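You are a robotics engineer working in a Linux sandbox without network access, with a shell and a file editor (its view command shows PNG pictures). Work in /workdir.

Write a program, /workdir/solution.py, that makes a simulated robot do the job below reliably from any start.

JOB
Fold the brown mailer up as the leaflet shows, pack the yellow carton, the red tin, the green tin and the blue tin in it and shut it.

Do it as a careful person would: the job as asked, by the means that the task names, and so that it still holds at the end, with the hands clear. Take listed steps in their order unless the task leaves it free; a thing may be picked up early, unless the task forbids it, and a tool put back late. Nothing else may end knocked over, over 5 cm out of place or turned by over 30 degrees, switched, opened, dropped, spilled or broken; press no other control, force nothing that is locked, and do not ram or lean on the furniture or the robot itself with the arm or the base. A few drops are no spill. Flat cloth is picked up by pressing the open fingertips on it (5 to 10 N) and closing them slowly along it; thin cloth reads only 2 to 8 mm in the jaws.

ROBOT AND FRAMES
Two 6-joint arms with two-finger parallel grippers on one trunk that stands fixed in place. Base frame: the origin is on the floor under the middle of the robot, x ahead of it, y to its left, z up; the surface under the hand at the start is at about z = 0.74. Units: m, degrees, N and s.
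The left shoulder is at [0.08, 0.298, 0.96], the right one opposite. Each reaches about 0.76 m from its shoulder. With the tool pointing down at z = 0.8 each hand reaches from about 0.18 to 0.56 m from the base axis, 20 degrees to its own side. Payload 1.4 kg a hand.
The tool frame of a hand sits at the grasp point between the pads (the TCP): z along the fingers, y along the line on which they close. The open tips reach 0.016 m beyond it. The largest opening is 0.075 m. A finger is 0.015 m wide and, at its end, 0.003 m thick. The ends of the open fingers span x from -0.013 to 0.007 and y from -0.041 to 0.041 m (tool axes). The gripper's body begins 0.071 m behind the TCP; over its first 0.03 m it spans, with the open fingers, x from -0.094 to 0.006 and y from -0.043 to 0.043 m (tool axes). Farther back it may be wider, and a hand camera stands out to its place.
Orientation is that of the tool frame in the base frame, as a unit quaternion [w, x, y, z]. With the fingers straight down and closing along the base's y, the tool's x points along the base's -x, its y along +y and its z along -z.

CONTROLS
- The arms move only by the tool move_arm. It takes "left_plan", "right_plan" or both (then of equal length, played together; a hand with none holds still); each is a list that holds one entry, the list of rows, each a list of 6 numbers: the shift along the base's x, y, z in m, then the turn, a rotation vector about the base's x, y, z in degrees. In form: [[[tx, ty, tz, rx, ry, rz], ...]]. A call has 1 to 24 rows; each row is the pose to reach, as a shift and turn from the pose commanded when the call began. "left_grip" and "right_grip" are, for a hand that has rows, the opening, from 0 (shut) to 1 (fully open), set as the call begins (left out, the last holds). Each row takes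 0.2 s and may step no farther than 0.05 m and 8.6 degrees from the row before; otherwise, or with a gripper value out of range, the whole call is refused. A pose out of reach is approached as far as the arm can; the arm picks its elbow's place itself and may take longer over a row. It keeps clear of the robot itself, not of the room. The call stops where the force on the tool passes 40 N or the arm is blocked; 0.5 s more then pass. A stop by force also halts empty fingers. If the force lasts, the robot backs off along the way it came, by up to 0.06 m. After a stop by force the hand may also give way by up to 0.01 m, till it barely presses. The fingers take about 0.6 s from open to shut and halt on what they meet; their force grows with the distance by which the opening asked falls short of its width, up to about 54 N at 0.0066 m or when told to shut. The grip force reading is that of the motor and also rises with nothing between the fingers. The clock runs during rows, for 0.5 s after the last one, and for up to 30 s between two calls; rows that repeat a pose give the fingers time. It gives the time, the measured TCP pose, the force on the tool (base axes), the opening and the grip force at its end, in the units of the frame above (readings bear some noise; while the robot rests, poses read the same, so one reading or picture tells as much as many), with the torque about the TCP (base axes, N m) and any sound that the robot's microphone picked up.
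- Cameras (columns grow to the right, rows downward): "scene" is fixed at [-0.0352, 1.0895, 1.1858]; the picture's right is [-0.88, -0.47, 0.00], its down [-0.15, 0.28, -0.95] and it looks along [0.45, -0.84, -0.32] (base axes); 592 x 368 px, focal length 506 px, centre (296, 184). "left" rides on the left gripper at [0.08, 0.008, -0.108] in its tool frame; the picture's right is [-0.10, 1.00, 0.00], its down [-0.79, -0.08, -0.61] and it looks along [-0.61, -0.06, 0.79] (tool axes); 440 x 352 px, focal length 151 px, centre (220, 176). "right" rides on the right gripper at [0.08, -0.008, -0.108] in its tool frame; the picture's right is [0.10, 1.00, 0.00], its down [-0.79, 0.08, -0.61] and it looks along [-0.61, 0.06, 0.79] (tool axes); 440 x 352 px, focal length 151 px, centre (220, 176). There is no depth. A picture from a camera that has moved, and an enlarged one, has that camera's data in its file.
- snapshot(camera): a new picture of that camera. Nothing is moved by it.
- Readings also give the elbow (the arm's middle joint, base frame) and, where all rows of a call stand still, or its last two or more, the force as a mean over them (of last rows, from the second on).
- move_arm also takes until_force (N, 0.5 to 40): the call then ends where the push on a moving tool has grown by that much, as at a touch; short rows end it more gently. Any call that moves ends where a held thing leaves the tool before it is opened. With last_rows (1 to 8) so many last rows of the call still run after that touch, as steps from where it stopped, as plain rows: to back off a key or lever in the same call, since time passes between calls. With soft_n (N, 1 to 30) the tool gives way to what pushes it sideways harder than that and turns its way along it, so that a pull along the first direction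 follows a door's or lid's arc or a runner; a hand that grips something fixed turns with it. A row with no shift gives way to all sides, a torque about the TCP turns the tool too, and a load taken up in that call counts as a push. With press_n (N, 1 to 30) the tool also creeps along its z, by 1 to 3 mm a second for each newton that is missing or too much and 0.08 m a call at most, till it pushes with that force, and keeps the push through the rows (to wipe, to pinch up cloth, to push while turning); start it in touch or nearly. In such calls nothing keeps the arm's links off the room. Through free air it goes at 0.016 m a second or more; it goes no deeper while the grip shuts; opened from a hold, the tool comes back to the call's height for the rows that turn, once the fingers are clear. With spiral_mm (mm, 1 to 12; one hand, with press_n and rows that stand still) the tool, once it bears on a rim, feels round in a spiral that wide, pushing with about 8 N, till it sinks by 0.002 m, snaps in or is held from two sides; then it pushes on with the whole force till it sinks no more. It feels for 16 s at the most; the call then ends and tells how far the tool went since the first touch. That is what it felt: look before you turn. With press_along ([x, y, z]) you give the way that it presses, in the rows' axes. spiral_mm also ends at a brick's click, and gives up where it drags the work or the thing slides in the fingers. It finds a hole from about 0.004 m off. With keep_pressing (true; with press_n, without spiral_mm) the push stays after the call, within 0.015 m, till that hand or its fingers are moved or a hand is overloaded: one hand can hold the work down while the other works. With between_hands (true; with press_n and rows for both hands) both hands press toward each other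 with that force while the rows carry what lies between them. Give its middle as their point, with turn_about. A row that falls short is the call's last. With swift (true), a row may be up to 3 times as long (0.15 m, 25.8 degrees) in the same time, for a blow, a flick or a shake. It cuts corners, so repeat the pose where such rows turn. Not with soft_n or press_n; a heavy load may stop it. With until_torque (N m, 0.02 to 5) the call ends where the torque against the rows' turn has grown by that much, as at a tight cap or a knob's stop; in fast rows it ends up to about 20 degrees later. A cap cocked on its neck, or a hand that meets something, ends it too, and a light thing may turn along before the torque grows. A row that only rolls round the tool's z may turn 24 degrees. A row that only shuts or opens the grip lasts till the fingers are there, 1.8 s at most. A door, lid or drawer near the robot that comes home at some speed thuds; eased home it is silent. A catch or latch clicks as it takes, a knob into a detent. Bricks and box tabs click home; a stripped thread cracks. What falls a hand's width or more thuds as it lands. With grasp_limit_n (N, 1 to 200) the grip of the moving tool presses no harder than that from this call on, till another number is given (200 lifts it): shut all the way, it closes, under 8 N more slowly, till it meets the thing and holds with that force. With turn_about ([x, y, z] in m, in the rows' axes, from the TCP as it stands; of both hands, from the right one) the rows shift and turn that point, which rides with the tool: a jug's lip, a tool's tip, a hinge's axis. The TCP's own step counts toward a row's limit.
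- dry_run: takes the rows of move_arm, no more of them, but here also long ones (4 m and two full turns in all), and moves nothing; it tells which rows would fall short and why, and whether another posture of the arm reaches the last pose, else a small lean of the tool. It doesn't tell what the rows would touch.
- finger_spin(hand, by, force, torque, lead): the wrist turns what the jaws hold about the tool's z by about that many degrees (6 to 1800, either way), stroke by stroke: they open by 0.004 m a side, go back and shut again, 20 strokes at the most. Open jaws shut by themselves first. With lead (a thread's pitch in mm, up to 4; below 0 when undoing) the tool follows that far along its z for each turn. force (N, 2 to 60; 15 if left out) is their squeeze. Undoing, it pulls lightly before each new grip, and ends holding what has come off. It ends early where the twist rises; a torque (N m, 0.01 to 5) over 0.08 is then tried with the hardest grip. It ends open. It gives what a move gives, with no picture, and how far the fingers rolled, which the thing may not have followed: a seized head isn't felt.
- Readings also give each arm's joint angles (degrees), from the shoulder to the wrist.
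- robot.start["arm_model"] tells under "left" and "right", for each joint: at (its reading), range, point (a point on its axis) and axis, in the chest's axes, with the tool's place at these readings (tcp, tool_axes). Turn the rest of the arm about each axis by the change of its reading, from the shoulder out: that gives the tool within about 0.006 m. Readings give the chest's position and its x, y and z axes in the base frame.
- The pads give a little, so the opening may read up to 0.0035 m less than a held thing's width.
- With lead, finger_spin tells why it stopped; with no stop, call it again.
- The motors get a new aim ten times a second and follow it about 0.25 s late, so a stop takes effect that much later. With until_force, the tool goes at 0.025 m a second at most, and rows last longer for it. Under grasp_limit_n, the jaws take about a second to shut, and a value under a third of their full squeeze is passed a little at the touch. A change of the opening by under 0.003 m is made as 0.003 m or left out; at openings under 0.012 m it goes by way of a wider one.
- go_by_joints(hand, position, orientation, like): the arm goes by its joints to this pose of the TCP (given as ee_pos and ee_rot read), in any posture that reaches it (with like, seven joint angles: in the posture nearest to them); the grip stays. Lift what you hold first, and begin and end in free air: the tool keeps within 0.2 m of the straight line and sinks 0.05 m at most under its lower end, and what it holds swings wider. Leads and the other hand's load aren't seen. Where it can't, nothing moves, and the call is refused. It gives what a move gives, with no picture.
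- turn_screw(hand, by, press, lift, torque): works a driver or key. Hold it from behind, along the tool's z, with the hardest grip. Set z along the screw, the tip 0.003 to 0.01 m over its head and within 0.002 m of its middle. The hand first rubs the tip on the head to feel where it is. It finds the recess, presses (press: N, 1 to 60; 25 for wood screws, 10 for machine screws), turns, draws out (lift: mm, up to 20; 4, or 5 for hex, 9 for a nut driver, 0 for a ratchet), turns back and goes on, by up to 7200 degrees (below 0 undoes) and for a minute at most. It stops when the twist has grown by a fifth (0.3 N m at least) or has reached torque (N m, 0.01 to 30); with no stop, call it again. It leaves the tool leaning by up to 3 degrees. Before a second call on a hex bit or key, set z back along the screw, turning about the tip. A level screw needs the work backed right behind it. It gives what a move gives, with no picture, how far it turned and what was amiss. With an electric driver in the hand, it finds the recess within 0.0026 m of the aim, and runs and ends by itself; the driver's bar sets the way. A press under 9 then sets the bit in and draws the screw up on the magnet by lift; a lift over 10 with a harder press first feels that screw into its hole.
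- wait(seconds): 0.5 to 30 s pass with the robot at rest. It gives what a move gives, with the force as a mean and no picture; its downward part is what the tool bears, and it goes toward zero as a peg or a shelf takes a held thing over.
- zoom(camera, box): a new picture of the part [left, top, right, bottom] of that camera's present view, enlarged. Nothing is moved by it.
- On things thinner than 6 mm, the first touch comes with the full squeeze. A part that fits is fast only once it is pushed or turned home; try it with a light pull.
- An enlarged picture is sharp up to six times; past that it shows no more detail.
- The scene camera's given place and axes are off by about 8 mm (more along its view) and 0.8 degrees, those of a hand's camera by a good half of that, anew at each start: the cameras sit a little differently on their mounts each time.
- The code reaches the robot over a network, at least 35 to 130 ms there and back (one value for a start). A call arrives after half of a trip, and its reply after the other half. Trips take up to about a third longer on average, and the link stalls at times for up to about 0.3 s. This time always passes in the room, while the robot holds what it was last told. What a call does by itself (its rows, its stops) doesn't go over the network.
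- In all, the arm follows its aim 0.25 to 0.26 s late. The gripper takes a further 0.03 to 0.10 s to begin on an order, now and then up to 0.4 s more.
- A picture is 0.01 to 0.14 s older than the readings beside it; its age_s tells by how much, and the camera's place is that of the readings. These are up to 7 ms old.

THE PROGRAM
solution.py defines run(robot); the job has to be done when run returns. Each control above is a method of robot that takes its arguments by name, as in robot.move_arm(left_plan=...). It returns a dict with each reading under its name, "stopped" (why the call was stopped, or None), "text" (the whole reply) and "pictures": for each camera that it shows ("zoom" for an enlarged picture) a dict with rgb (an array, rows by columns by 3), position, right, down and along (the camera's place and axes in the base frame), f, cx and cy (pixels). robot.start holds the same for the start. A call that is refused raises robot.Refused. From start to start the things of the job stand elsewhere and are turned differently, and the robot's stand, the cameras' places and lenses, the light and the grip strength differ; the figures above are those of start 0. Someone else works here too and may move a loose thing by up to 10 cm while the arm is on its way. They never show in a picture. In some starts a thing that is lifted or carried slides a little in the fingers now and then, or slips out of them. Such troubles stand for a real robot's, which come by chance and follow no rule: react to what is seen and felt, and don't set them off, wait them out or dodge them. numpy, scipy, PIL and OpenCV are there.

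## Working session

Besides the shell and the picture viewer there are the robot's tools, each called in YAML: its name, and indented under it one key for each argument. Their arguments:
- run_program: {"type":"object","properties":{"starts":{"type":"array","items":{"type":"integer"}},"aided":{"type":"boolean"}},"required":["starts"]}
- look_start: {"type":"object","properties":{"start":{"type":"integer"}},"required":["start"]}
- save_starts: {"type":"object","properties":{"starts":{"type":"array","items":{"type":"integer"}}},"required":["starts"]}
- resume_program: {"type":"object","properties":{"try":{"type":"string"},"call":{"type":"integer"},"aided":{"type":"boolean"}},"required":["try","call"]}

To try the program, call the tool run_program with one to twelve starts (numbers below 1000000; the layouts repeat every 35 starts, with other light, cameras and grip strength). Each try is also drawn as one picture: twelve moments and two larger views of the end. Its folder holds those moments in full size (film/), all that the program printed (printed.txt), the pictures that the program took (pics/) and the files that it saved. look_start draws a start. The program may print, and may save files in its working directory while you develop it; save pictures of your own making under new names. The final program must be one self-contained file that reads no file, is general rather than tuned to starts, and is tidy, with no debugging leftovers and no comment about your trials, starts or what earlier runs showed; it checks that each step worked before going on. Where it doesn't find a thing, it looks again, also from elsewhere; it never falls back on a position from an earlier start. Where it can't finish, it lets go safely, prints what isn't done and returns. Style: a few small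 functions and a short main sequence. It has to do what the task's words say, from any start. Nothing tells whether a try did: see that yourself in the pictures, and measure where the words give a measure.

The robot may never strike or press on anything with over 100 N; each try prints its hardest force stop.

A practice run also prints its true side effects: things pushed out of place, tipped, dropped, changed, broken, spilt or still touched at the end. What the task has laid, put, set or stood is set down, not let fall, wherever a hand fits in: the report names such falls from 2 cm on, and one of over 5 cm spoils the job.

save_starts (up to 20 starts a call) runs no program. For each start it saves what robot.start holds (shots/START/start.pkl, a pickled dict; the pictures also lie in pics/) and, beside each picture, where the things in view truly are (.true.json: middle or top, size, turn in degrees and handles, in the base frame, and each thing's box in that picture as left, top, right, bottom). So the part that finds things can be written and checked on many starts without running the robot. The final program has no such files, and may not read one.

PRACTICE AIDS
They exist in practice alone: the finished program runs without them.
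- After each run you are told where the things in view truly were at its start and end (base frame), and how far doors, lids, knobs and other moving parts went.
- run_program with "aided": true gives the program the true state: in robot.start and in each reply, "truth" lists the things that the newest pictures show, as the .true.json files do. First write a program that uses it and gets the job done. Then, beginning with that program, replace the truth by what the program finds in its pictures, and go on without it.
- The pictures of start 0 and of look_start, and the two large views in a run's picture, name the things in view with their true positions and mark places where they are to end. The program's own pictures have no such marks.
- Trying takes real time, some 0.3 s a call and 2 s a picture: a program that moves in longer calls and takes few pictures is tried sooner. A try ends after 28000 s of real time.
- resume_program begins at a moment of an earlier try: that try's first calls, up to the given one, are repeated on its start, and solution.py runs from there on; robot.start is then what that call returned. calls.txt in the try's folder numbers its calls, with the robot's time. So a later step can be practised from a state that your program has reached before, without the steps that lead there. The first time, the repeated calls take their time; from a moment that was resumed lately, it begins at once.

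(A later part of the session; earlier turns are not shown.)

```bash
cd /workdir; cat src/80_folding.py
```

```text
# ---------------------------------------------------------------- the strokes that fold the walls

def pry_ways(cell, arm, name, width, alongs, best):
    """Ways to pinch a flat panel between its edge and the card behind its crease, and to roll it up."""
    mailer, strokes = cell.mailer.folded({name: 0}), []
    out, axis = mailer.way(name, PANELS[name].out), mailer.way(name, PANELS[name].axis)
    for roll in (50, 42, 36, 30):
        rolls, ways = np.linspace(-1.5, roll, 5), []
        for along, lean, sign, cost in choices(alongs, near(0, 8, 5, 2), {1: 0, -1: 0}):
            point = mailer.point(name, along, width - 0.069, CARD / 2)
            start = touch(rot(out, lean) @ axes(-Z, np.cross(sign * out, -Z)), point, Z, TIP - sign * 0.0355 * Y)
            if cell.borne(point + FULL_GAP * out):
                ways.append((cost + abs(best - roll) / 2, [turn_about(point, axis, a) @ start for a in rolls]))
        shapes = [mailer.folded({name: max(a, 0) * 1.1}) for a in rolls]
        strokes += rank(cell, arm, ways, shapes, FULL_GAP, list(PANELS), depth=0.02)
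    return strokes


def pry_up(cell, stroke, force):
    """Give a flat panel a lasting bend, so that a finger fits under it."""
    approach(cell, stroke, Z)
    arm, roll = stroke.arm, offset(*stroke.tools[[0, -1]])[3:]
    out = unit(np.cross(Z, roll))
    inward = -np.sign(stroke.tools[0][:3, 1] @ out) * Y
    press_down(cell, arm, stroke.tools[0], force)
    start, arm.lead, arm.push_at = arm.tool, np.zeros(6), TIP + 0.02 * inward
    cell.follow(arm, [start], rest=1)
    cell.follow(arm, [start], grip=0.05, rest=5, grasp_limit_n=0.65 * force)
    start, gap, arm.push = arm.tool, arm.gap, -24 * Z
    pivot = apply(start, TIP + gap / 2 * inward)
    for share in (0.25, 0.5, 0.75, 1, 0.5):
        R, arm.push_at = rot(roll, share * np.linalg.norm(roll)) @ start[:3, :3], TIP + arm.gap / 2 * inward
        cell.follow(arm, [pose(pivot + (gap - arm.gap) / 2 * out - R @ arm.push_at, R)], pace=0.006)
    arm.slacken()
    cell.follow(arm, [arm.aim, moved(arm.aim, 0.002 * Z)], grip=FULL_GAP, rest=2, grasp_limit_n=200)
    let_go(cell, arm, -0.04 * arm.tool[:3, 2])


def lay_on(shape, name, turn, along, out):
    """The pose in which the shut fingers touch a panel's outer face, with their tips as near as may be to this point."""
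    normal = -shape.way(name, Z)
    tool = touch(shape.place[:3, :3] @ turn, shape.point(name, along, out, -CARD / 2), normal)
    balls = hand_balls(0)[:2 * len(FINGER)]
    local = apply(inv(shape.frames[name]) @ tool, balls[:, :3])
    return moved(tool, normal * (local[:, 2] + balls[:, 3])[PANELS[name].beyond(local) < 0.001].max(initial=0))


def skim(mailer, turn, u, v):
    """The pose with the fingertips just clear of the table at this place."""
    return touch(mailer.place[:3, :3] @ turn, apply(mailer.place, [u, v, 0.003]), Z)


def front_wall_ways(cell, arm):
    """Ways to slip the shut fingers under the front wall's edge, and to carry it up and over."""
    mailer, rest = cell.mailer, cell.mailer.angles['front']
    bends = [rest, rest, *np.linspace(rest + 10, 130, 7), 143, 154]
    shapes = [mailer.folded({'front': bend}) for bend in bends]
    edge = apply(inv(mailer.place), mailer.point('front', 0, 0.0646))[0]
    ways = []
    for along, lean, turned, spin, cost in choices(near(arm.side * 0.045, 0.03, 1, 1), near(52, 6, 2, 2.5), near(0, 12, 3, 1.5),
                                                   {0: 0, 180: 0}):
        turns = [leaning(np.interp(bend, (60, 138), (lean, 35)), 180 + turned, spin) for bend in bends]
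        path = [lay_on(shape, 'front', turn, along, 0.0646 - min(bend / 2000, 0.018)) for shape, turn, bend in zip(shapes, turns, bends)]
        entry = ([skim(mailer, turns[0], edge + u, along) for u in (-0.008, min(rest / 2500, 0.012))] if rest < 45
                 else [moved(path[0], mailer.way('front', -air * Z)) for air in (0.012, 0.004)])
        ways.append((cost, entry + path[2:]))
    return rank(cell, arm, ways, shapes, touched=['front'], depth=0.075, count=3)


def lid_lift_ways(cell, arm):
    """Ways to slip the shut fingers under a wing from the side, up to its root, and to lift the lid by it."""
    mailer, side = cell.mailer, arm.side
    shapes = [mailer.folded({'back': bend, 'lid': 0.15 * bend}) for bend in (0, 0, 0, 15, 35, 60, 88)]
    ways = []
    for lean, turned, cost in choices(near(55, 5, 1, 2), near(0, 12, 2, 1.5)):
        turn = leaning(lean, side * (90 + turned), 90 - 90 * side)
        entry = [skim(mailer, turn, 0.195, side * v) for v in (0.156, 0.12, 0.088)]
        ways.append((cost, entry + [moved(entry[2], shape.point('lid', 0, 0.0664) - shapes[0].point('lid', 0, 0.0664))
                                    for shape in shapes[3:]]))
    return rank(cell, arm, ways, shapes, touched=['lid', 'back'], ignored=[arm.name + ' wing'], count=3)


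def back_wall_ways(cell, arm):
    """Ways to bring the shut fingers behind the half-raised lid from the side, and to fold the back wall far over."""
    mailer, side, rest = cell.mailer, arm.side, cell.mailer.angles['back']
    bends = [rest, rest, *np.linspace(rest + 8, 154, 8)]
    shapes = [mailer.folded({'back': bend, 'lid': 4 if bend > rest else min(mailer.angles['lid'], 0)}) for bend in bends]
    ways = []
    for lean, toward, spin, cost in choices(near(52, 6, 1, 0), near(65, 15, 3, 0), near(0, 30, 6, 0)):
        path = [lay_on(shape, 'lid', leaning(np.interp(bend, (90, 154), (lean, 28)), side * toward, spin), side * 0.073, 0.018)
                for shape, bend in zip(shapes, bends)]
        aside = [moved(path[0], mailer.way('lid', [0, side * v, -0.008])) for v in (0.05, 0)]
        ways.append((cost, aside + path[2:]))
    return rank(cell, arm, ways, shapes, touched=['lid', 'back', arm.name + ' wing'], count=3, depth=0.04)


def ear_ways(cell, arm, end, far):
    """Ways to push an ear round its crease with the shut fingertips, low down and from the side."""
    mailer, name, sign = cell.mailer, f'{arm.name} {end} ear', -1 if end == 'front' else 1
    rest = mailer.angles[name]
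    bends = [rest - 11, rest, *np.linspace(rest + 20, far, int((far - rest) / 26) + 1)]
    shapes, steps = [mailer.folded({name: bend}) for bend in bends], []
    for shape, bend in zip(shapes, bends):
        best, ways = np.interp(bend, (0, 140), (58, 105)), []
        for lean, toward, spin, cost in choices(near(46, 8, 2, 0.7), near(best, 13, 2, 0.7), near(0, 20, 9, 0)):
            tool = lay_on(shape, name, leaning(lean, arm.side * (90 - sign * (90 - toward)), spin), -sign * 0.019, 0.04)
            air = -apply(inv(shape.frames[name]) @ tool, TIP)[2]
            ways.append((cost + (500 if bend < 50 else 150) * max(air - 0.008, 0), tool))
        steps.append(ways)
    return chain(cell, arm, steps, shapes[1:2] + shapes[1:], touched=[name], depth=0.06)


def upright_ways(cell, arm):
    return EarPress().ways(cell, arm, [cell.mailer])


def draw_upright(cell, hold):
    EarPress().take(cell, hold)
    cell.robot.wait(seconds=20)
    EarPress().leave(cell, hold.arm)


def sweep(cell, stroke, free, back, most=0.5, way=None, lag=0.03, seconds=9):
    """Play a stroke whose first poses meet no load, stay at its end while the crease sets, and go some poses back."""
    approach(cell, stroke, way)
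    arm, tools = stroke.arm, stroke.tools
    cell.follow(arm, tools[:free], pace=0.006)
    cell.shove(arm, [*tools[free:], tools[-1]], most, lag)
    cell.robot.wait(seconds=seconds)
    arm.slacken()
    cell.follow(arm, tools[::-1][1:back + 1])
    let_go(cell, arm, -0.06 * arm.tool[:3, 2])


def flap_ways(cell, arm, name, points, far, rest):
    """Ways to pinch a wing or the tuck at one of these points of the blank, to turn it to the far angles, and back to rest."""
    mailer = cell.mailer
    shapes = [mailer] + [mailer.folded({hinge: np.interp(step, (0, 4, 6), (mailer.angles[hinge], far[hinge], rest[hinge])) for hinge in far})
                         for step in range(7)]
    ways = []
    for (u, v), slant, sign, cost in choices(points, near(45, 15, 4, 0.5), {1: 0, -1: 0}):
        z = rot(Z, slant * arm.side) @ -X
        R = axes(z, np.cross(sign * Z, z))
        grip = pose([u, v * arm.side, CARD / 2] - R @ TIP, R)
        ways.append((cost, [mailer.frames[name] @ grip @ pose(-0.037 * Z)] + [shape.frames[name] @ grip for shape in shapes[1:]]))
    return rank(cell, arm, ways, shapes, [0.03, 0.03] + [0.003] * 6, ignored=[name], count=4)


def turn_flap(cell, stroke):
    approach(cell, stroke)
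    arm, tools = stroke.arm, stroke.tools
    cell.follow(arm, tools[1:2], rest=1)
    cell.follow(arm, tools[1:2], grip=0, rest=4, grasp_limit_n=40)
    cell.shove(arm, tools[2:6], 0.5)
    cell.robot.wait(seconds=8)
    cell.shove(arm, tools[6:], 0.5)
    let_go(cell, arm, -0.05 * arm.tool[:3, 2], 0.03)


# Raising a side, step by step: the angles of its outer, top and inner creases, how far from the inner crease the
# fingertips touch, the hand's lean, and its push (N). The fingers let it spring back once, to set on near the crease.
RAISE = [(4, 2, 38, 0.036, 54, 0), (13, 6, 46, 0.036, 54, 0), (26, 9, 48, 0.037, 52, 0), (48, 8, 40, 0.04, 48, 0), (72, 6, 32, 0.043, 44, 0),
         (28, 2, 22, 0.009, 54, 0), (58, 4, 24, 0.009, 44, 0), (80, 5, 28, 0.009, 35, 0), (90, 8, 36, 0.009, 30, 4),
         (90, 25, 38, 0.009, 26, 10), (90, 50, 40, 0.009, 20, 14), (90, 75, 42, 0.009, 14, 14), (90, 90, 45, 0.009, 10, 12)]
# Rolling it over with the jaws astride: the same, but with the air at the outer fingertip in place of a push.
ROLL = [(68, 62, 28, 0.044, 36, 0.014), (80, 60, 27, 0.044, 36, 0.001), (90, 60, 27, 0.044, 30, 0), (90, 72, 34, 0.044, 25, 0),
        (90, 80, 42, 0.044, 21, 0), (90, 85, 52, 0.048, 16, 0), (90, 87, 63, 0.053, 10, 0), (90, 87, 74, 0.058, 2, 0),
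        (90, 90, 90, 0.058, 0, 0)]


def side_angles(side, outer, top, inner):
    return {side + ' outer': outer, side + ' top': top, side + ' inner': inner}


def side_shape(mailer, side, outer, top, inner):
    ears = {f'{side} {end} ear': max(mailer.angles[f'{side} {end} ear'], outer) for end in ('front', 'back')}
    return mailer.folded(side_angles(side, outer, top, inner) | ears | {'back': 90})


def rank_side(cell, arm, ways, shapes, gaps=0):
    return rank(cell, arm, ways, shapes, gaps, [arm.name + ' inner'], depth=0.075, count=3,
                ignored=[f'{arm.name} {part}' for part in ('outer', 'top', 'front ear', 'back ear')])


def side_raise_ways(cell, arm):
    """Ways to slip the shut fingers under an inner wall, to raise the side, and to bend its narrow top over the ears."""
    mailer, name = cell.mailer, arm.name + ' inner'
    shapes = [side_shape(mailer, arm.name, *step[:3]) for step in RAISE]
    edge, ways = max(abs(apply(inv(mailer.place), mailer.point(name, 0, 0.0633))[1]), 0.23), []
    for along, pitch, cost in side_choices():
        turns = [side_turn(arm, step[4], pitch * (1 - step[4] / 54)) for step in RAISE]
        ways.append((cost, [skim(mailer, turns[0], along, arm.side * (edge + v)) for v in (0.008, -0.012)]
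                     + [lay_on(shape, name, turn, along, step[3]) for shape, turn, step in zip(shapes, turns, RAISE)]))
    return rank_side(cell, arm, ways, [mailer, mailer.folded({'back': 90})] + shapes)


def raise_side(cell, stroke):
    approach(cell, stroke, Z)
    arm, tools = stroke.arm, stroke.tools
    cell.follow(arm, tools[[0, 0, 1]], pace=0.006)
    for tool, shape, (*_, force) in zip(tools[2:], stroke.shapes[2:], RAISE):
        arm.push = force * shape.way(arm.name + ' inner', Z)
        cell.shove(arm, [tool], 0.6, rest=1)
    cell.robot.wait(seconds=5)
    arm.slacken()
    out = cell.mailer.way('base', arm.side * Y)
    cell.follow(arm, [moved(arm.aim, rise * Z + way * out) for rise, way in ((0, 0), (0.012, 0.01), (0.02, 0.04), (0.04, 0.06))])


def side_roll_ways(cell, arm):
    """Ways to roll a raised side's inner wall down with one finger while the other bears on the outer wall, and to squeeze."""
    mailer, inner, outer = cell.mailer, arm.name + ' inner', arm.name + ' outer'
    first = np.minimum([mailer.angles[name] for name in side_angles(arm.name, 0, 0, 0)], ROLL[0][:3])
    shapes = [side_shape(mailer, arm.name, *step[:3]) for step in [first, *ROLL]]
    ways = []
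    for along, pitch, cost in side_choices():
        path, gaps = [], []
        for shape, (*_, radius, lean, air) in zip(shapes, [(0.044, 38, 0.05), *ROLL]):
            R = mailer.place[:3, :3] @ side_turn(arm, lean, pitch)
            point, outward = shape.point(inner, along, radius, -CARD / 2), -shape.way(outer, Z)
            gap = (shape.point(outer, 0, 0, -CARD / 2 - air) - point) @ outward / abs(R[:, 1] @ outward)
            gaps.append(min(gap, FULL_GAP))
            path.append(pose(point - R @ (TIP - arm.side * gaps[-1] / 2 * Y), R))
        ways.append((cost, [moved(path[0], -0.008 * mailer.way(inner, Z))] + path[1:]))
    return rank_side(cell, arm, ways, shapes, gaps)


def squeeze_side(cell, stroke):
    """Squeeze a rolled side flat, rocking so that the tabs ride over the floor, and wipe them down into their slots."""
    arm, tool = stroke.arm, stroke.tools[-1]
    foot = apply(tool, TIP + arm.side * stroke.gaps[-1] / 2 * Y)
    for lean in (0, 9, -2, 8, -2, 7, -2, 6):
        if arm.gap > 0.0115:
            R = tool[:3, :3] @ rot(X, arm.side * lean)
            cell.follow(arm, [pose(foot - R @ (TIP + arm.side * (arm.gap / 2 - 0.002) * Y), R)], pace=0.004, grip=0, rest=3, grasp_limit_n=28)
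    cell.follow(arm, [tool], grip=0, rest=5, grasp_limit_n=40)
    if not 0.006 < arm.gap < 0.0105:
        return False
    cell.follow(arm, [tool], grip=arm.gap + 0.0005, rest=4, grasp_limit_n=200)
    arm.push = -10 * Z
    cell.follow(arm, [moved(tool, -0.004 * Z)], pace=0.002, rest=2)
    return True


def roll_side(cell, stroke):
    """Roll the side over and squeeze it, and then press on its ridge to send the tabs home."""
    approach(cell, stroke)
    arm, steps = stroke.arm, list(zip(stroke.tools, stroke.gaps))
    for tool, gap in steps[1:-1]:
        cell.shove(arm, [tool], 0.4, grip=gap, grasp_limit_n=15)
    if not squeeze_side(cell, stroke):
        for tool, gap in steps[-2:1:-1]:
            cell.follow(arm, [tool], grip=gap, grasp_limit_n=200)
        raise Failed('the side does not lie flat')
    let_go(cell, arm, 0.08 * Z, 0.03)
    along = apply(inv(stroke.place) @ stroke.tools[-1], TIP)[0]
    for across in (0.098, 0.095):
        ridge = touch(stroke.tools[-1][:3, :3], apply(stroke.place, [along, arm.side * across, 0.068]), Z)
        cell.follow(arm, [moved(ridge, 0.015 * Z)], grip=0, rest=4)
        cell.follow(arm, [moved(ridge, 0.004 * Z)], rest=1)
        cell.settle(arm)
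        press_down(cell, arm, ridge, 24)
        let_go(cell, arm, (offset(arm.tool, ridge)[2] + 0.018) * Z)
```

```bash
cd /workdir; cat src/86_steps.py src/88_main.py
```

```text
# ---------------------------------------------------------------- the steps of the leaflet

class Fold:
    """One step: the hands and strokes that can do it, the other hand's hold, and the crease angles that it leaves.

    It has worked where the first of these creases stands within the span. A step that serves another is due whenever that one is.
    """

    def __init__(self, what, hands, ways, play, hold, leaves, span, serves=None):
        self.what, self.hands, self.ways, self.play, self.hold = what, hands, ways, play, hold
        self.leaves, self.span, self.serves = leaves, span, serves

    def angle(self, mailer):
        return mailer.angles[next(iter(self.leaves))]

    def stands(self, cell):
        return self.span[0] <= self.angle(cell.mailer) <= self.span[1]

    def due(self, cell):
        return self.serves.due(cell) if self.serves else not self.stands(cell)

    def plan(self, cell):
        """The best stroke with its hold, and their score; None where there is no way."""
        strokes, plans = [stroke for name in self.hands for stroke in self.ways(cell, cell.arms[name])], []
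        for stroke in sorted(strokes, key=lambda stroke: -stroke.score):
            if self.hold is None:
                return stroke.score, stroke, None
            if not plans or stroke.score + 6 > max(plan[0] for plan in plans):
                plans += [(stroke.score + hold.score, stroke, hold)
                          for hold in self.hold.ways(cell, cell.other(stroke.arm), stroke.shapes, stroke.balls())]
        return max(plans, key=lambda plan: plan[0], default=None)

    def do(self, cell, stroke, hold):
        """Play the stroke, clear the hands away, and look at what came of it. Tells whether it has worked."""
        busy, played = (hold or stroke).arm, False
        cell.park(cell.other(busy))
        try:
            if hold:
                self.hold.take(cell, hold)
                busy = stroke.arm
            self.play(cell, stroke)
            played = True
        except Failed:
            withdraw(cell, busy)
        if hold and busy is stroke.arm:
            self.hold.leave(cell, hold.arm)
        was, leaves = cell.mailer.angles, {name: a for name, a in self.leaves.items() if name not in cell.locked}
        spans = {name: (was[name] - 12, was[name] + 40) for name in HINGES if name in cell.loose and 'wing' in name}
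        spans |= {name: (min(a, was[name]) - 12, max(a, was[name]) + 12) for name, a in leaves.items()}
        cell.mailer = cell.mailer.folded(leaves if played else {})
        cell.inspect(spans)
        return played and self.stands(cell)


class Pry(Fold):
    """A step that only has to get a panel's edge off the table, by whichever crease."""

    def __init__(self, name, width, alongs, roll, force, rest, least):
        super().__init__('pry up the ' + name, SIDE, partial(pry_ways, name=name, width=width, alongs=alongs, best=roll),
                         partial(pry_up, force=force), None, {name: rest}, (least, 360))

    def angle(self, mailer):
        return sum(mailer.angles[name] for name in lineage(*self.leaves))


class Raise(Fold):
    """A step that has to leave a side half up, and its upper part bent over."""

    def __init__(self, side):
        super().__init__(f'raise the {side} side', [side], side_raise_ways, raise_side,
                         Press((0, -0.02, 0.02), SIDE[side] * np.array([-0.03, -0.06, 0])), side_angles(side, 50, 50, 24), (35, 100))

    def angle(self, mailer):
        outer, top, inner = (mailer.angles[name] for name in self.leaves)
        return min(outer, top + inner - 10)


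class Latch(Fold):
    """A step that rolls a side over till its tabs are heard to click, which fixes its ears and the end walls too."""

    def __init__(self, side, hold):
        leaves = dict.fromkeys([side + part for part in (' outer', ' top', ' inner', ' front ear', ' back ear')] + ['front', 'back'], 90)
        super().__init__(f'roll over the {side} side', [side], side_roll_ways, roll_side, hold, leaves, (80, 100))

    def due(self, cell):
        return not cell.locked.issuperset(self.leaves)

    def do(self, cell, stroke, hold):
        if not super().do(cell, stroke, hold) or cell.clicks < 2:
            return False
        cell.mailer, cell.clicks = cell.mailer.folded(self.leaves), 0
        cell.locked |= set(self.leaves)
        cell.loose -= cell.locked
        return True


def ear(side, end, far=155, serves=None):
    """An ear has to stand square: farther out it would jam the side wall as that comes up."""
    return Fold(f'turn in the {side} {end} ear', [side], partial(ear_ways, end=end, far=far), partial(sweep, free=2, back=4, lag=0.01),
                Press((0, -0.02, 0.02), SIDE[side] * np.array([0, -0.03, -0.06])), {f'{side} {end} ear': 90, end: 84}, (62, 120), serves)


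def straight_wing(side):
    name = side + ' wing'
    return Fold(f'straighten the {name}', [side], partial(flap_ways, name=name, points={(0.205, 0.127): 0}, far={name: -24}, rest={name: -2}),
                turn_flap, Press((0, -0.02, 0.02), SIDE[side] * np.array([-0.06, -0.03, -0.15])), {name: -2}, (-20, 10))


def wing(side):
    return Fold(f'fold the {side} wing', [side], wing_ways, partial(squeeze_flap, back=4), Pinch(), {side + ' wing': 93}, (84, 112))


END_WALLS = [
    Pry('right wing', 0.0568, near(0.017, 0.012, 1, 2), 42, 21, 17, 9),
    Pry('front', 0.0646, {-0.05: 0, 0.05: 0, -0.075: 2, 0.075: 2}, 50, 27, 26, 10),
    Fold('fold up the front wall', SIDE, front_wall_ways, partial(sweep, free=2, back=5, most=1.3, way=Z, seconds=25),
         Press((0.04, 0.055), (0, -0.04, 0.04)), {'front': 87, 'left front ear': -20, 'right front ear': -20}, (81, 105)),
    Fold('lift the lid', ['right'], lid_lift_ways, partial(sweep, free=3, back=2, way=Z),
         Press((0, -0.015), (0.03, 0.06, 0)), {'back': 50, 'lid': 4, 'right wing': 25}, (36, 105)),
    Fold('fold up the back wall', ['right'], back_wall_ways, partial(sweep, free=2, back=5, most=1.3, seconds=25),
         Press((0, 0.02, -0.02), (0.19, 0.205)), {'back': 88, 'right wing': 20, 'left wing': 0, 'left back ear': -17, 'right back ear': -17}, (81, 105)),
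    straight_wing('right')]
RAISING = {side: Raise(side) for side in SIDE}
SIDE_WALLS = [
    *[Pry(side + ' inner', 0.0643, {0: 0, -0.008: 1}, 42, 24, 18, 7) for side in SIDE],
    *[ear(side, end) for side in SIDE for end in ('back', 'front')], *map(straight_wing, SIDE),
    Fold('draw the end walls upright', ['right'], upright_ways, draw_upright, None, {'front': 88, 'back': 88}, (80, 105), RAISING['left']),
    RAISING['left'], Latch('left', RAISING['left'].hold),
    *[ear('right', end, 148, RAISING['right']) for end in ('back', 'front')],
    RAISING['right'], Latch('right', Pinch())]
FLAPS = [
    Fold('fold the tuck', SIDE, partial(flap_ways, name='tuck', points={(0.278, 0.06): 0, (0.278, 0.04): 1, (0.278, 0.02): 2},
                                        far={'tuck': 105, 'lid': -40}, rest={'tuck': 62, 'lid': 8}), turn_flap,
         Pinch(), {'tuck': 62, 'lid': -3}, (48, 115)),
    Fold('crimp the tuck', SIDE, crimp_ways, partial(squeeze_flap, back=6), None, {'tuck': 82, 'lid': 4}, (72, 115)),
    wing('left'), wing('right')]
LID = [Fold('shut the lid', SIDE, shut_ways, shut_lid, None, {'lid': 90, 'tuck': 90}, (84, 100))]


# ---------------------------------------------------------------- the job

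def places(xs, ys, yaws):
    """Places for the mailer, the best first; the arguments are families of values with costs."""
    return [on_table(x, y, yaw) for x, y, yaw, _ in sorted(choices(xs, ys, yaws), key=lambda mix: mix[-1])]


def next_stop(cell, goal):
    """Where the mailer can slide to on its way to the goal: the goal itself, a place short of the leaflet, or None."""
    def free(start, end):
        room = [cell.room_at(shape.rim()).min() for shape in cell.mailer.at(start).slid(end, 9)]
        return min(room) > min(room[0] - 0.004, 0.012) and room[-1] > 0.012 and cell.borne(end[:3, 3], 0.07)

    here, way = cell.mailer.place, offset(cell.mailer.place, goal)
    shares = sorted(itertools.product((1, 0.6, 0.3, 0), (1, 1.4), (1, 0.5, 0)), key=lambda share: np.abs(np.subtract(share, 1)).sum())
    stops = (shifted(here, way * [x, y, 0, 0, 0, yaw]) for x, y, yaw in shares)
    return next((stop for stop in stops if free(stop, goal) and free(here, stop)), None) if free(goal, goal) else None


def rehearse(cell, folds, place):
    """How many of these folds could be done in turn with the mailer at this place and the goods out of the way."""
    stage = copy.copy(cell)
    stage.mailer, stage.items, stage.variety = cell.mailer.at(place), {}, 0
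    for count, fold in enumerate(folds):
        if fold.due(stage):
            if fold.plan(stage) is None:
                return count
            stage.mailer = stage.mailer.folded(fold.leaves)
    return len(folds)


def choose_place(cell, folds, candidates):
    """The number of the first place at which all of these folds can be done, or else the most of them."""
    counts = {}
    for number, place in enumerate(candidates):
        if next_stop(cell, place) is not None:
            counts[number] = rehearse(cell, folds, place)
            if counts[number] == len(folds) or len(counts) > 8 and any(counts.values()):
                break
    if not any(counts.values()):
        raise Failed(f'there is no room to {folds[0].what}')
    return max(counts, key=counts.get)


def bring(cell, goal):
    """Slide the mailer to a place, with the goods out of its way."""
    for _ in range(6):
        stop = next_stop(cell, goal)
        if stop is not None and clear_away(cell, cell.mailer.slid(stop, 7) + [cell.mailer.at(goal)]):
            cell.inspect()
        if stop is None or within(cell.mailer.place, goal, 0.012, 3):
            return
        ways, play = (pull_ways, pull) if cell.mailer.angles['left outer'] > 80 else (drag_ways, drag)
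        paths = (cell.mailer.slid(blend(cell.mailer.place, stop, share), 7) for share in (1, 0.6, 0.3))
        strokes = next(filter(None, (ways(cell, shapes) for shapes in paths)), None)
        if strokes is None:
            return
        try:
            play(cell, strokes)
            cell.mailer = strokes[0].shapes[-1]
        except Failed:
            back_off(cell)
        cell.inspect()


def attempt(cell, fold, place, plan):
    """Try a fold once, by this plan or else after bringing the mailer to this place. Tells whether it has worked."""
    try:
        if not plan:
            bring(cell, place)
            plan = fold.plan(cell)
        return bool(plan) and fold.do(cell, *plan[1:])
    except Failed:
        back_off(cell)
        cell.inspect()
        return False


def work(cell, folds, candidates):
    """Do these folds in turn, moving the mailer where it leaves no room; after a failure, go over them anew in other ways."""
    number, place, failures, untried = 0, None, [0] * len(folds), [list(candidates) for _ in folds]
    while number < len(folds):
        fold, cell.variety = folds[number], min(3 * failures[number], 9)
        if fold.due(cell):
            stay = place is not None and within(cell.mailer.place, place, 0.03, 10) and failures[number] not in (4, 6)
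            plan = stay and fold.plan(cell)
            if not plan:
                place = untried[number].pop(choose_place(cell, folds[number:], untried[number]))
            if not attempt(cell, fold, place, plan):
                failures[number] += 1
                if failures[number] > 7:
                    raise Failed(f'the hands did not manage to {fold.what}')
                number = -1
        number += 1
    cell.variety = 0


def find_things(cell):
    calibrate(cell)
    locate(cell, GOODS)
    cell.inspect()


def fold_walls(cell):
    work(cell, END_WALLS, places({0.39: 0, 0.41: 1, 0.37: 1, 0.355: 3}, {-0.1: 0, -0.06: 0.6, -0.14: 0.5, -0.18: 2}, {-42: 0, -50: 0.7, -36: 1.2}))
    work(cell, SIDE_WALLS, places({0.39: 0, 0.405: 1.5, 0.375: 1.4, 0.35: 3}, near(-0.07, 0.04, 3, 0.5), {1: 0, 8: 1.5, -7: 2, 16: 4}))


def pack(cell):
    missing = list(GOODS)
    for _ in range(3):
        for name in missing:
            move_item(cell, name, spots_inside(cell, name), partial(inside, cell.mailer))
        missing = not_packed(cell)
        if not missing:
            cell.items = {}
            return cell.inspect()
        locate(cell, missing)
    raise Failed(f'the {missing[0]} does not stay in the box')


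def shut(cell):
    work(cell, FLAPS, places(near(0.36, 0.02, 2, 1), near(-0.07, 0.04, 2, 0.5), near(0, 12, 1, 1.5)) + [cell.mailer.place])
    work(cell, LID, places(near(0.36, 0.02, 2, 1), {-0.03: 0, -0.07: 0.5, -0.11: 2}, {-40: 0, -50: 0.7, -30: 1.2}))


def let_be(cell):
    """Let go of everything, and bring the hands clear as far as may be."""
    try:
        back_off(cell)
        for arm in cell.arms.values():
            cell.park(arm)
    except Failed:
        print('The hands could not be brought clear.')


JOB = {'finding the things': find_things, 'folding the mailer': fold_walls, 'packing it': pack, 'shutting it': shut}


def run(robot):
    cell, left = Cell(robot), list(JOB)
    try:
        for step in JOB.values():
            step(cell)
            left.pop(0)
    except (Failed, robot.Refused) as why:
        print(f'Stopped, as {why}. Not done: {", ".join(left)}.')
        if cell.mailer is not None:
            let_be(cell)
```

```bash
cd /workdir; cat src/70_strokes.py src/50_cell.py
```

```text
# ---------------------------------------------------------------- planning strokes

def touch(R, point, normal, tip=TIP):
    """Tool poses that lay the fingertips on a surface at this point; the normal points to the fingers' side."""
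    return pose(point + (np.abs(normal @ R) @ TIP_HALF)[..., None] * normal - R @ tip, R)


def choices(*families):
    """Every mix of some families of values, with its cost; a family maps values to costs."""
    for mix in itertools.product(*[family.items() for family in families]):
        yield *[value for value, _ in mix], sum(cost for _, cost in mix)


def near(best, step, count, cost):
    """A family of values round the best one, which cost more with each step."""
    return {best + i * step: abs(i) * cost for i in range(-count, count + 1)}


class Stroke:
    """A way of one tool, with the shape that the mailer has at each of its poses."""

    def __init__(self, arm, tools, shapes, gaps, score):
        self.arm, self.tools, self.shapes, self.gaps, self.score = arm, tools, shapes, gaps, score
        self.place = shapes[0].place

    def balls(self):
        balls = [coarse(self.arm.balls(q, gap)) for q, gap in zip(self.arm.joints_for(self.tools), self.gaps)]
        return [np.concatenate(part) for part in zip(*balls)]

    def follow(self, mailer):
        """Go along with a small shift of the mailer."""
        if not within(self.place, mailer.place, 0.01, 4):
            raise Failed('the mailer keeps moving')
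        self.tools, self.place = mailer.place @ inv(self.place) @ self.tools, mailer.place


def rank(cell, arm, ways, shapes, gap=0, touched=(), ignored=(), beside=None, count=1, depth=0.03):
    """The best of these ways (pairs of cost and poses): within reach, with room all round, and cheap.

    The last `depth` of the fingers may meet the touched panels. beside holds balls to keep clear of.
    """
    if not ways:
        return []
    cost, tools = (np.array(column) for column in zip(*ways))
    joints, gap = arm.joints_for(tools), np.broadcast_to(gap, len(shapes))
    reach = joint_room(joints).min(1) - np.maximum(np.abs(np.diff(joints, axis=1)).max((1, 2), initial=0) - 90, 0)
    cost = cost + np.maximum(15 - reach, 0) * 0.5 + cell.random.uniform(0, cell.variety, len(cost))
    order, strokes = [i for i in np.argsort(cost, kind='stable') if reach[i] > 3], []
    others = [name for name in PANELS if name not in touched and name not in ignored]
    for first in range(0, len(order), 40):
        keep = np.array(order[first:first + 40])
        if len(strokes) >= count and strokes[count - 1].score > 12 - cost[keep[0]]:
            break
        room = np.full(len(keep), 0.012)
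        for step in np.argsort(np.arange(len(shapes)) % 3, kind='stable'):
            centres, radii = balls = arm.balls(joints[keep, step], gap[step])
            back = np.r_[np.tile(TIP[2] - FINGER[:, 2], 2), np.ones(len(radii) - 2 * len(FINGER))]
            gaps = [cell.fixed_gaps(balls), (centres[..., 2] - TABLE - radii)[:, back > 0.03].min(1) * 2,
                    (shapes[step].clearance(centres[:, back > depth], touched) - radii[back > depth]).min(1),
                    (shapes[step].clearance(centres, others) - radii).min(1)]
            if beside is not None:
                gaps.append((ball_gaps(coarse(balls), beside) - 0.014) / 2)
            room = np.min([room] + gaps, 0)
            keep, room = keep[room > 0], room[room > 0]
            if not len(keep):
                break
        strokes += [Stroke(arm, tools[i], shapes, gap, left * 1000 - cost[i]) for i, left in zip(keep, room)]
        strokes.sort(key=lambda stroke: -stroke.score)
    return strokes[:count]


def chain(cell, arm, steps, shapes, **rules):
    """The best ways that take one of the poses of each step (pairs of cost and pose), with little change and room between them."""
    chains, totals, last = [[]], np.zeros(1), None
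    for ways, shape in zip(steps, shapes):
        options = rank(cell, arm, [(cost, [tool]) for cost, tool in ways], [shape], count=len(ways), **rules)
        if not options:
            return []
        joints, scores = arm.joints_for(np.array([option.tools[0] for option in options])), [option.score for option in options]
        changes = np.zeros((len(joints), 1, 6)) if last is None else last - joints[:, None]
        table = totals + np.array(scores)[:, None] - np.abs(changes).max(-1) / 5 - 1000 * (np.abs(changes).max(-1) > 28)
        rows, best = np.arange(len(table))[:, None], np.argsort(-table, 1)[:, :3]
        centres, radii = arm.balls(joints[:, None] + changes[rows, best] / 2, 0)
        table = table[rows, best] - 1000 * (shape.clearance(centres[:, :, radii > 0.012]) < radii[radii > 0.012]).any(-1)
        chains = [chains[i] + [option] for i, option in zip(best[rows[:, 0], table.argmax(1)], options)]
        totals, last = table.max(1), joints
    return [Stroke(arm, np.array([step.tools[0] for step in chains[i]]), shapes, chains[i][0].gaps.repeat(len(shapes)),
                   min(step.score for step in chains[i])) for i in np.argsort(-totals)[:3] if totals[i] > -500]


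def flat_panels(shapes):
    return [name for name in PANELS if all(shape.frames[name][2, 2] > 0.995 for shape in shapes)]


def side_turn(arm, lean, pitch):
    """The hand leaning to its own side of the mailer, and pitched toward the robot, with the jaws across the side wall."""
    return rot(Y, -pitch) @ leaning(lean, arm.side * 90, 90 - 90 * arm.side)


def side_choices():
    return choices(near(0, 0.0125, 2, 1.5), {0: 0, 7: 1, 14: 2, 21: 3.5, 28: 5})


# ---------------------------------------------------------------- holding and sliding the mailer

def approach(cell, stroke, way=None):
    """Come to just short of a stroke's first pose, along the fingers or this way, and see that the mailer is still there."""
    arm, way = stroke.arm, -stroke.tools[0][:3, 2] if way is None else way
    stops = moved(stroke.tools[0], np.array([[0.012], [0.02], [0.03]]) * way)
    joints = arm.joints_for(stops)
    free = (joint_room(joints) > 0) & (cell.fixed_gaps(arm.balls(joints)) > 0)
    cell.travel(arm, stops[free[1:].sum()], stroke.gaps[0])
    if not cell.other(arm).push.any() and not cell.look():
        raise Failed('the mailer is not where it was')
    stroke.follow(cell.mailer)
    cell.follow(arm, [moved(stroke.tools[0], 0.008 * way)], rest=1)
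    cell.settle(arm)


def press_down(cell, arm, tool, force):
    """From just above, press the fingertips down at this pose. Returns how much higher they rest."""
    arm.push = -2 * Z
    cell.follow(arm, [moved(tool, -0.001 * Z)], pace=0.004, rest=1)
    arm.push = -7 * Z
    cell.follow(arm, [tool], rest=1)
    higher = arm.tip[2] - apply(tool, TIP)[2]
    for share in (0.6, 1):
        arm.push = -max(share * force, 7) * Z
        cell.follow(arm, [moved(tool, higher * Z)], rest=1)
    return higher


def let_go(cell, arm, way, gap=None):
    """Stop pushing, open to this gap, and draw the hand away."""
    arm.slacken()
    if gap is not None:
        cell.follow(arm, [arm.aim], grip=gap, rest=3, grasp_limit_n=200)
    cell.follow(arm, [arm.aim, moved(arm.aim, way)], pace=0.015)


def withdraw(cell, arm):
    let_go(cell, arm, -0.05 * arm.tool[:3, 2], min(arm.gap + 0.02, FULL_GAP) if arm.gap > 0.001 else None)


class Press:
    """A hold with the open fingertips on the flat card, at some mix of these places; the first ones are the best."""

    def __init__(self, us, vs):
        self.spots = {(u, v): 100 * (abs(u - us[0]) + abs(v - vs[0])) for u in us for v in vs}

    def ways(self, cell, arm, shapes, beside):
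        turns, flat = list(choices(near(0, 15, 12, 0), near(0, 12, 3, 1.5))), flat_panels(shapes)
        R, costs = np.array([rot(Z, spin) @ rot(Y, pitch) @ DOWN for spin, pitch, _ in turns]), np.array([cost for *_, cost in turns])
        place, back, holds = shapes[0].place, pose(-np.r_[np.zeros(len(shapes)), 0.04, 0.08][:, None] * Z), []
        for gap in (FULL_GAP, 0.045):
            ways = []
            for (u, v), extra in self.spots.items():
                tips = [u, v, 0] + np.array([1, -1])[:, None, None] * R[:, :, 1] * (gap / 2 + 0.002)
                borne = np.any([(PANELS[name].beyond(tips) < -0.005).all(0) for name in flat], 0) & cell.borne(apply(place, tips)).all(0)
                ways += [(cost + extra + 70 * (FULL_GAP - gap), place @ tool @ back)
                         for cost, tool in zip(costs[borne], touch(R[borne], np.array([u, v, CARD]), Z))]
            holds += rank(cell, arm, ways, shapes + shapes[:1] * 2, gap, flat, beside=beside, depth=0.02)
        return holds

    def take(self, cell, hold):
        approach(cell, hold, Z)
        press_down(cell, hold.arm, hold.tools[0], 23)

    def leave(self, cell, arm):
        let_go(cell, arm, -0.08 * arm.tool[:3, 2])


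class Pinch:
    """A hold with a finished side wall, or else the front wall, between the jaws."""

    def ways(self, cell, arm, shapes, beside=None):
        grips = [(cost, side_turn(arm, 0, pitch), (along, arm.side * 0.0998, 0.014)) for along, pitch, cost in side_choices()]
        grips += [(cost + 5, rot(X, -arm.side * tilt) @ rot(Z, spin) @ DOWN, (-0.0645, arm.side * along, 0.028 + abs(tilt) / 5000))
                  for along, tilt, spin, cost in choices(near(0.035, 0.015, 2, 0.5), near(10, 10, 4, 0.5), {90: 0, -90: 0})]
        shapes = shapes[:1] + shapes + shapes[-1:]
        places = np.array([shape.frames['back'] for shape in shapes]) @ inv(Mailer(np.eye(4), {'back': 90}).frames['back'])
        places = moved(places, np.r_[0.061, [0] * (len(shapes) - 2), 0.061][:, None] * Z)
        return rank(cell, arm, [(cost, places @ touch(R, np.array(point), Z)) for cost, R, point in grips], shapes, 0.026,
                    ignored=[arm.name + ' back ear'], beside=beside)

    def take(self, cell, hold):
        approach(cell, hold, Z)
        arm, astride = hold.arm, hold.tools[1:2]
        cell.follow(arm, astride, rest=1)
        cell.settle(arm)
        cell.follow(arm, astride, grip=0, rest=4, grasp_limit_n=50)
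        arm.push = -12 * Z
        cell.follow(arm, hold.tools[2:3], pace=0.003, rest=1)
        cell.mailer = cell.mailer.folded({'back': 90})
        cell.look()

    def leave(self, cell, arm):
        let_go(cell, arm, 0.075 * Z, 0.03)


class EarPress:
    """A hold with an open fingertip on top of each ear of a side: closing them draws both end walls upright."""

    def ways(self, cell, arm, shapes, beside=None):
        mailer, ears = shapes[0], [f'{arm.name} {end} ear' for end in ('front', 'back')]
        tops = apply(inv(mailer.place), [mailer.point(name, sign * 0.029, 0.034) for name, sign in zip(ears, (-1, 1))])
        spot, rises = [tops[:, 0].mean() / 2, tops[:, 1].mean(), tops[:, 2].max()], np.r_[np.zeros(len(shapes)), 0.04][:, None] * Z
        ways = [(cost, moved(mailer.place @ touch(rot(Z, spin) @ rot(Y, pitch) @ rot(X, roll) @ DOWN, np.array(spot), Z), rises))
                for spin, pitch, roll, cost in choices({90: 0, -90: 0}, near(0, 7, 3, 1.5), near(0, 3, 1, 3))]
        return rank(cell, arm, ways, shapes + shapes[:1], FULL_GAP, ears, beside=beside, depth=0.02)

    def take(self, cell, hold):
        approach(cell, hold, Z)
        arm = hold.arm
        press_down(cell, arm, hold.tools[0], 12)
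        for gap, force in ((0.058, 16), (0.042, 20)):
            arm.push = -force * Z
            cell.follow(arm, [moved(arm.aim, -0.002 * Z)], grip=gap, rest=5, grasp_limit_n=8)

    def leave(self, cell, arm):
        let_go(cell, arm, 0.04 * Z)
        cell.follow(arm, [arm.aim], grip=FULL_GAP, grasp_limit_n=200)


def drag_ways(cell, shapes):
    """A way for each hand to draw the blank through these shapes with its fingertips on a side panel."""
    strokes = []
    for arm in cell.arms.values():
        ways = [(cost, [shape.place @ touch(leaning(lean, toward, spin), np.array([u, v * arm.side, CARD]), Z) for shape in shapes])
                for u, v, lean, toward, spin, cost in choices(near(0, 0.04, 1, 2), near(0.135, 0.06, 1, 2), {0: 0, 15: 3},
                                                              near(0, 90, 2, 0), near(0, 30, 5, 0))]
        ways = [(cost, tools) for cost, tools in ways if cell.borne(np.array(tools)[:, :3, 3]).all()]
        strokes += rank(cell, arm, ways, shapes, touched=flat_panels(shapes), beside=strokes[0].balls() if strokes else None, depth=0.02)
    return strokes * (len(strokes) == 2)


def drag(cell, strokes):
    cell.park(strokes[1].arm)
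    for stroke in strokes:
        cell.travel(stroke.arm, moved(stroke.tools[0], 0.03 * Z), 0)
    for stroke in strokes:
        approach(cell, stroke, Z)
        stroke.tools = moved(stroke.tools, press_down(cell, stroke.arm, stroke.tools[0], 9) * Z)
    for stroke in strokes:
        way = unit(apply(stroke.tools[-1], TIP) - apply(stroke.tools[-3], TIP))
        stroke.arm.push, stroke.tools[-1] = -9 * Z + 3 * way, moved(stroke.tools[-1], 0.004 * way)
    for steps in ([1, 2], [3, 4], [5, 6], [6]):
        cell.follow_both({stroke.arm: stroke.tools[steps] for stroke in strokes})
        for stroke in strokes:
            cell.make_up(stroke.arm, [1, 1, 0, 1, 1, 1])
    for arm in cell.arms.values():
        arm.slacken()
    cell.follow_both({arm: [arm.aim, moved(arm.aim, 0.05 * Z)] for arm in cell.arms.values()}, pace=0.015)


def pull_ways(cell, shapes):
    """The best way for a hand to draw the box through these shapes by a wall."""
    return sorted([way for arm in cell.arms.values() for way in Pinch().ways(cell, arm, shapes[:1] + shapes)], key=lambda way: way.score)[-1:]


def pull(cell, strokes):
    hold, = strokes
    cell.park(cell.other(hold.arm))
    Pinch().take(cell, hold)
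    hold.arm.push = -3 * Z
    cell.follow(hold.arm, hold.tools[3:-1], rest=1)
    Pinch().leave(cell, hold.arm)


# ---------------------------------------------------------------- both arms in the room

class Cell:
    """The robot and what it knows of the table."""

    def __init__(self, robot):
        self.robot = robot
        self.arms = {name: Arm(name, robot.start) for name in SIDE}
        self.tints, self.scene = {}, None
        self.mailer, self.leaflet, self.table, self.items = None, None, (0, 1), {}
        self.loose, self.locked, self.clicks, self.variety = set(), set(), 0, 0
        self.random = np.random.default_rng(0)

    def other(self, arm):
        return self.arms[OTHER[arm.name]]

    def borne(self, points, margin=0.01):
        return (points[..., 0] > self.table[0] + margin) & (points[..., 0] < self.table[1] - margin)

    def room_at(self, points):
        """Distance from the points to the robot's plate and post, the wall and the leaflet."""
        x, y, z = np.moveaxis(apply(inv(self.leaflet), points), -1, 0)
        face = (z * LEAFLET_LEAN - x * LEAFLET_HEIGHT) / np.hypot(LEAFLET_LEAN, LEAFLET_HEIGHT)
        return np.min([box_distance(points, (-0.08, -0.44, 0.8), (0.16, 0.44, 0.86)) - 0.02,
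                       box_distance(points, (-0.08, -0.03, 0.8), (-0.01, 0.03, 2)) - 0.02, self.table[1] - points[..., 0],
                       np.max([face, -y, y - LEAFLET_WIDTH, z - LEAFLET_HEIGHT], 0) - 0.005], 0)

    def fixed_gaps(self, balls):
        """Least gap of each posture to the room and the goods."""
        centres, radii = balls
        gaps = self.room_at(centres)
        for item in self.items.values():
            gaps = np.minimum(gaps, item.distance(centres))
        return (gaps - radii).min(-1)

    def gaps(self, arm, q, gap=None):
        """Least gap of each posture to anything, the table, the mailer and the other arm included."""
        centres, radii = balls = arm.balls(q, gap)
        other = self.other(arm)
        gaps = np.minimum(centres[..., 2] - TABLE, self.mailer.clearance(centres)) - radii
        return np.min([gaps.min(-1), self.fixed_gaps(balls), 2 * own_room(q),
                       ball_gaps(coarse(balls), coarse(other.balls(other.q))) - 0.01], 0)

    def play(self, postures, grip=None, **options):
        """Send each arm's postures as rows. Tells whether all of them ran."""
        arms = list(postures)
        rows = np.stack([arm.commands(postures[arm]) for arm in arms], 1)
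        steps = in_steps([[arm.command for arm in arms], *rows], 0.048, 8.3)
        if grip is not None:
            options |= {arm.name + '_grip': min(grip / FULL_GAP, 1) for arm in arms}
        for part in np.split(steps, range(24, len(steps), 24)):
            plans = {arm.name + '_plan': [[offset(arm.command, row).tolist() for row in part[:, i]]] for i, arm in enumerate(arms)}
            reply = self.robot.move_arm(**plans, **options)
            self.clicks += str(reply.get('heard')).count('click')
            for arm in self.arms.values():
                arm.read(reply)
            short = [arm for arm in self.arms.values() if reply['stopped'] or f'{arm.name} hand out of reach' in reply['text']]
            for arm, last in zip(arms, part[-1]):
                arm.command, arm.goal = last, postures[arm][-1]
            for arm in short:
                arm.command = arm.reading
                if arm in arms or not arm.push.any():
                    arm.slacken()
            for arm in short:
                if arm.push.any():
                    self.play({arm: np.array([arm.goal] * 2)})
            if any(word in (reply['stopped'] or '') for word in ('limit', 'blocked')):
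                raise Failed('a hand bumped into something')
            if short:
                return False
        return True

    def follow_both(self, ways, pace=0.008, rest=0, **options):
        """Move tools through true poses on straight lines, by pace a row."""
        rows = in_steps([[arm.aim for arm in ways], *zip(*ways.values())], pace, min(pace * 800, 7))
        rows = np.concatenate([rows] + [rows[-1:]] * rest)
        return self.play({arm: arm.joints_for(rows[:, i]) for i, arm in enumerate(ways)}, **options)

    def follow(self, arm, tools, **options):
        return self.follow_both({arm: tools}, **options)

    def make_up(self, arm, ways=1, most=1.0):
        """Lead the soft joints by what they stay behind their aim, in these ways. Returns how far that is (m)."""
        miss = offset(arm.tool, arm.aim) * ways
        arm.lead = arm.lead + arm.joints_for(shifted(arm.tool, miss)) - arm.q
        arm.lead = arm.lead / max(np.abs(arm.lead / MOST_LEAD).max() / most, 1)
        return np.linalg.norm(miss[:3])

    def settle(self, arm, within=0.001):
        for _ in range(3):
            if distance(arm.aim, arm.tool)[0] < within:
                break
            self.make_up(arm, most=0.6)
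            self.follow(arm, [arm.aim], rest=1)

    def shove(self, arm, tools, most=1.0, lag=0.03, **options):
        """Follow poses against a springy load, which may hold the tool back by the lag at most."""
        for tool in tools:
            if not self.follow(arm, [tool], **options):
                self.follow(arm, [tool], **options)
            if self.make_up(arm, most=most) > lag:
                raise Failed('the card does not give way')

    def route(self, arm, goal, gap=None, room=0.02):
        """Postures that lead to the goal posture clear of everything, or None."""
        start = arm.q
        near = np.minimum(self.gaps(arm, np.array([start, goal]), gap) - 0.002, room)

        def line(a, b):
            return np.linspace(a, b, int(np.abs(b - a).max() / 1.5) + 2)

        def free(a, b):
            q = line(a, b)
            need = np.min([near[i] + 0.001 * np.abs(q - end).max(1) for i, end in enumerate((start, goal))], 0)
            return all((self.gaps(arm, q[i::3], gap) >= np.minimum(need[i::3], room)).all() for i in range(min(3, len(q))))

        above = [arm.joints_for(moved(arm.tool_at(q), rise * Z)) for rise in (0.035, 0.07) for q in (start, goal)]
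        corners = search_route(start, goal, free, above, self.random)
        return corners and np.vstack([line(a, b)[1:] for a, b in zip(corners, corners[1:])])

    def travel(self, arm, tool, grip=None):
        """Bring the tool to a true pose through free air."""
        goal = arm.joints_for(tool)
        for _ in range(3):
            joints = self.route(arm, goal, None if grip is None else max(grip, arm.gap))
            if joints is None:
                break
            arm.slacken()
            arrived = self.play({arm: np.vstack([joints[2::3], goal, goal])}, grip)
            if not within(arm.command, arm.reading, 0.008, 2.2):
                arm.command = arm.reading
            elif arrived:
                return
        raise Failed(f'the {arm.name} hand finds no free way')

    def park(self, arm):
        """Bring a hand out of the other one's way."""
        if not within(arm.tool, arm.parked, 0.02, 5):
            self.travel(arm, arm.parked)

    def look_at(self, arm, points, eye):
        """Bring a hand's camera about to this place, with as many of these points in view as may be."""
        turns = self.random.uniform([-130, -45, -45], [130, 30, 45], (8000, 3))
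        R, eyes = Rotation.from_euler('zyx', turns, degrees=True).as_matrix() @ DOWN, self.random.normal(eye, 0.035, (8000, 3))
        tools = pose(eyes - R @ arm.eye[:3, 3], R)
        joints, (right, down, ahead, _) = arm.joints_for(tools), np.moveaxis(inv(tools @ arm.eye) @ np.insert(points, 3, 1, 1).T, 1, 0)
        seen = (np.abs(right) < 1.3 * ahead) & (down > -1.05 * ahead) & (down < -0.12 * ahead)
        cost = 30 * np.linalg.norm(eyes - eye, axis=1) + 0.01 * np.linalg.norm(joints - arm.q, axis=1) - 10 * seen.mean(1)
        best = np.argsort(cost)[joint_room(joints)[np.argsort(cost)] > 8][:400]
        best = best[self.gaps(arm, joints[best]) > 0.03][:40]
        if len(best):
            hidden = [(self.mailer.hits(eyes[i], points) < 0.95).any(1).mean() for i in best]
            self.travel(arm, tools[best[np.argmin(cost[best] + 10 * np.array(hidden))]])

    def scene_view(self):
        """An enlarged picture of the mailer from the scene camera."""
        box = self.scene.box_round(self.mailer.point('back', 0, 0, 0) + 0.05 * Z, 0.7)
        return View(self.robot.zoom(camera='scene', box=box)['pictures']['zoom'], self.tints['scene'], self.scene.camera, (0.3, 0.03))

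    def look(self, spans=()):
        """Learn the mailer's place and loose creases anew, some of them within these spans. Tells whether it is all as it seems."""
        views = [self.view(arm) for arm in self.arms.values()] + [self.scene_view()]
        seen = fit_mailer(views, match_silhouette(views, self.mailer, dict(spans)), {name: 5 if name in spans else 3 for name in self.loose})
        if table_share(views, seen) > 0.06:
            return False
        self.mailer = seen
        for name, (arm, view) in itertools.product(self.items, zip(self.arms.values(), views)):
            item, miss = find_item(view, name)
            if miss < 0.007 and distance(item.place, self.items[name].place)[0] > 0.025:
                self.spot(arm, view, name)
        return True

    def spot(self, arm, view, name):
        """Learn an item's place from a hand's view, enlarged round it. Tells whether it is there."""
        item, miss = find_item(view, name)
        if miss < 0.025:
            item, miss = find_item(self.view(arm, view.box_round(item.place[:3, 3] + 0.01 * Z, 0.18)), name)
        if miss < 0.0035:
            self.items[name] = item
        return miss < 0.0035

    def inspect(self, spans=()):
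        """Look the mailer over from both sides; where it is not as expected, from other places too."""
        self.loose |= set(spans)
        for height in (0.3, 0.36, 0.26):
            for arm in sorted(self.arms.values(), key=lambda arm: -arm.tip[2]):
                self.look_at(arm, self.mailer.rim()[::25], self.mailer.place[:3, 3] + [0.04 * arm.side - 0.05, 0.28 * arm.side, height])
            if self.look(spans):
                return
            spans = {name: (-30, 120) for name in HINGES if name in self.loose}
        raise Failed('the mailer is not as it should be')

    def view(self, arm, box=None, doubt=(2, 0.3)):
        if box is None:
            picture = self.robot.snapshot(camera=arm.name)['pictures'][arm.name]
        else:
            picture = self.robot.zoom(camera=arm.name, box=[int(b) for b in box])['pictures']['zoom']
        return View(picture, self.tints[arm.name], arm.camera, doubt)


def search_route(start, goal, free, hints, random):
    """Corners of a free way between two postures: two trees grow, to the hints and then at random, till they meet."""
    if free(start, goal):
        return [start, goal]
    trees = [[[start]], [[goal]]]
    for turn in range(600):
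        grown, facing = trees[turn % 2], trees[1 - turn % 2]
        aim = start + random.random() * (goal - start) + random.normal(0, 1, 6) * [25, 25, 25, 25, 20, 30]
        aim = np.clip(aim - [0, 15, 0, 0, 0, 0], JOINT_RANGE[:, 0] + [5, 5, 8, 5, 20, 5], JOINT_RANGE[:, 1] - 5)
        branch = min(grown, key=lambda way: np.linalg.norm(way[-1] - aim))
        step = branch[-1] + (aim - branch[-1]) * min(1, random.choice([8, 25, 50]) / np.linalg.norm(aim - branch[-1]))
        if turn < len(hints) and joint_room(hints[turn]) > 3:
            branch, step = grown[-1], hints[turn]
        if not free(branch[-1], step):
            continue
        grown.append(branch + [step])
        meeting = min(facing, key=lambda way: np.linalg.norm(way[-1] - step))
        if free(step, meeting[-1]):
            return shortened((grown[-1] + meeting[::-1])[::1 - 2 * (turn % 2)], free)
    return None


def shortened(corners, free):
    """The same way without needless corners, and with wide swings drawn in."""
    kept = [0]
    while kept[-1] < len(corners) - 1:
        kept.append(next(j for j in range(len(corners) - 1, kept[-1], -1) if j == kept[-1] + 1 or free(corners[kept[-1]], corners[j])))
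    corners = [corners[i] for i in kept]
    for i in list(range(1, len(corners) - 1)) * 4:
        way = unit(corners[i + 1] - corners[i - 1])
        swing = corners[i] - corners[i - 1] - way * np.clip(way @ (corners[i] - corners[i - 1]), 0, way @ (corners[i + 1] - corners[i - 1]))
        tight = corners[i] - 0.6 * swing
        if np.linalg.norm(swing) > 20 and free(corners[i - 1], tight) and free(tight, corners[i + 1]):
            drawn = corners[i] - 0.35 * swing
            if free(corners[i - 1], drawn) and free(drawn, corners[i + 1]):
                corners[i] = drawn
    return corners
```

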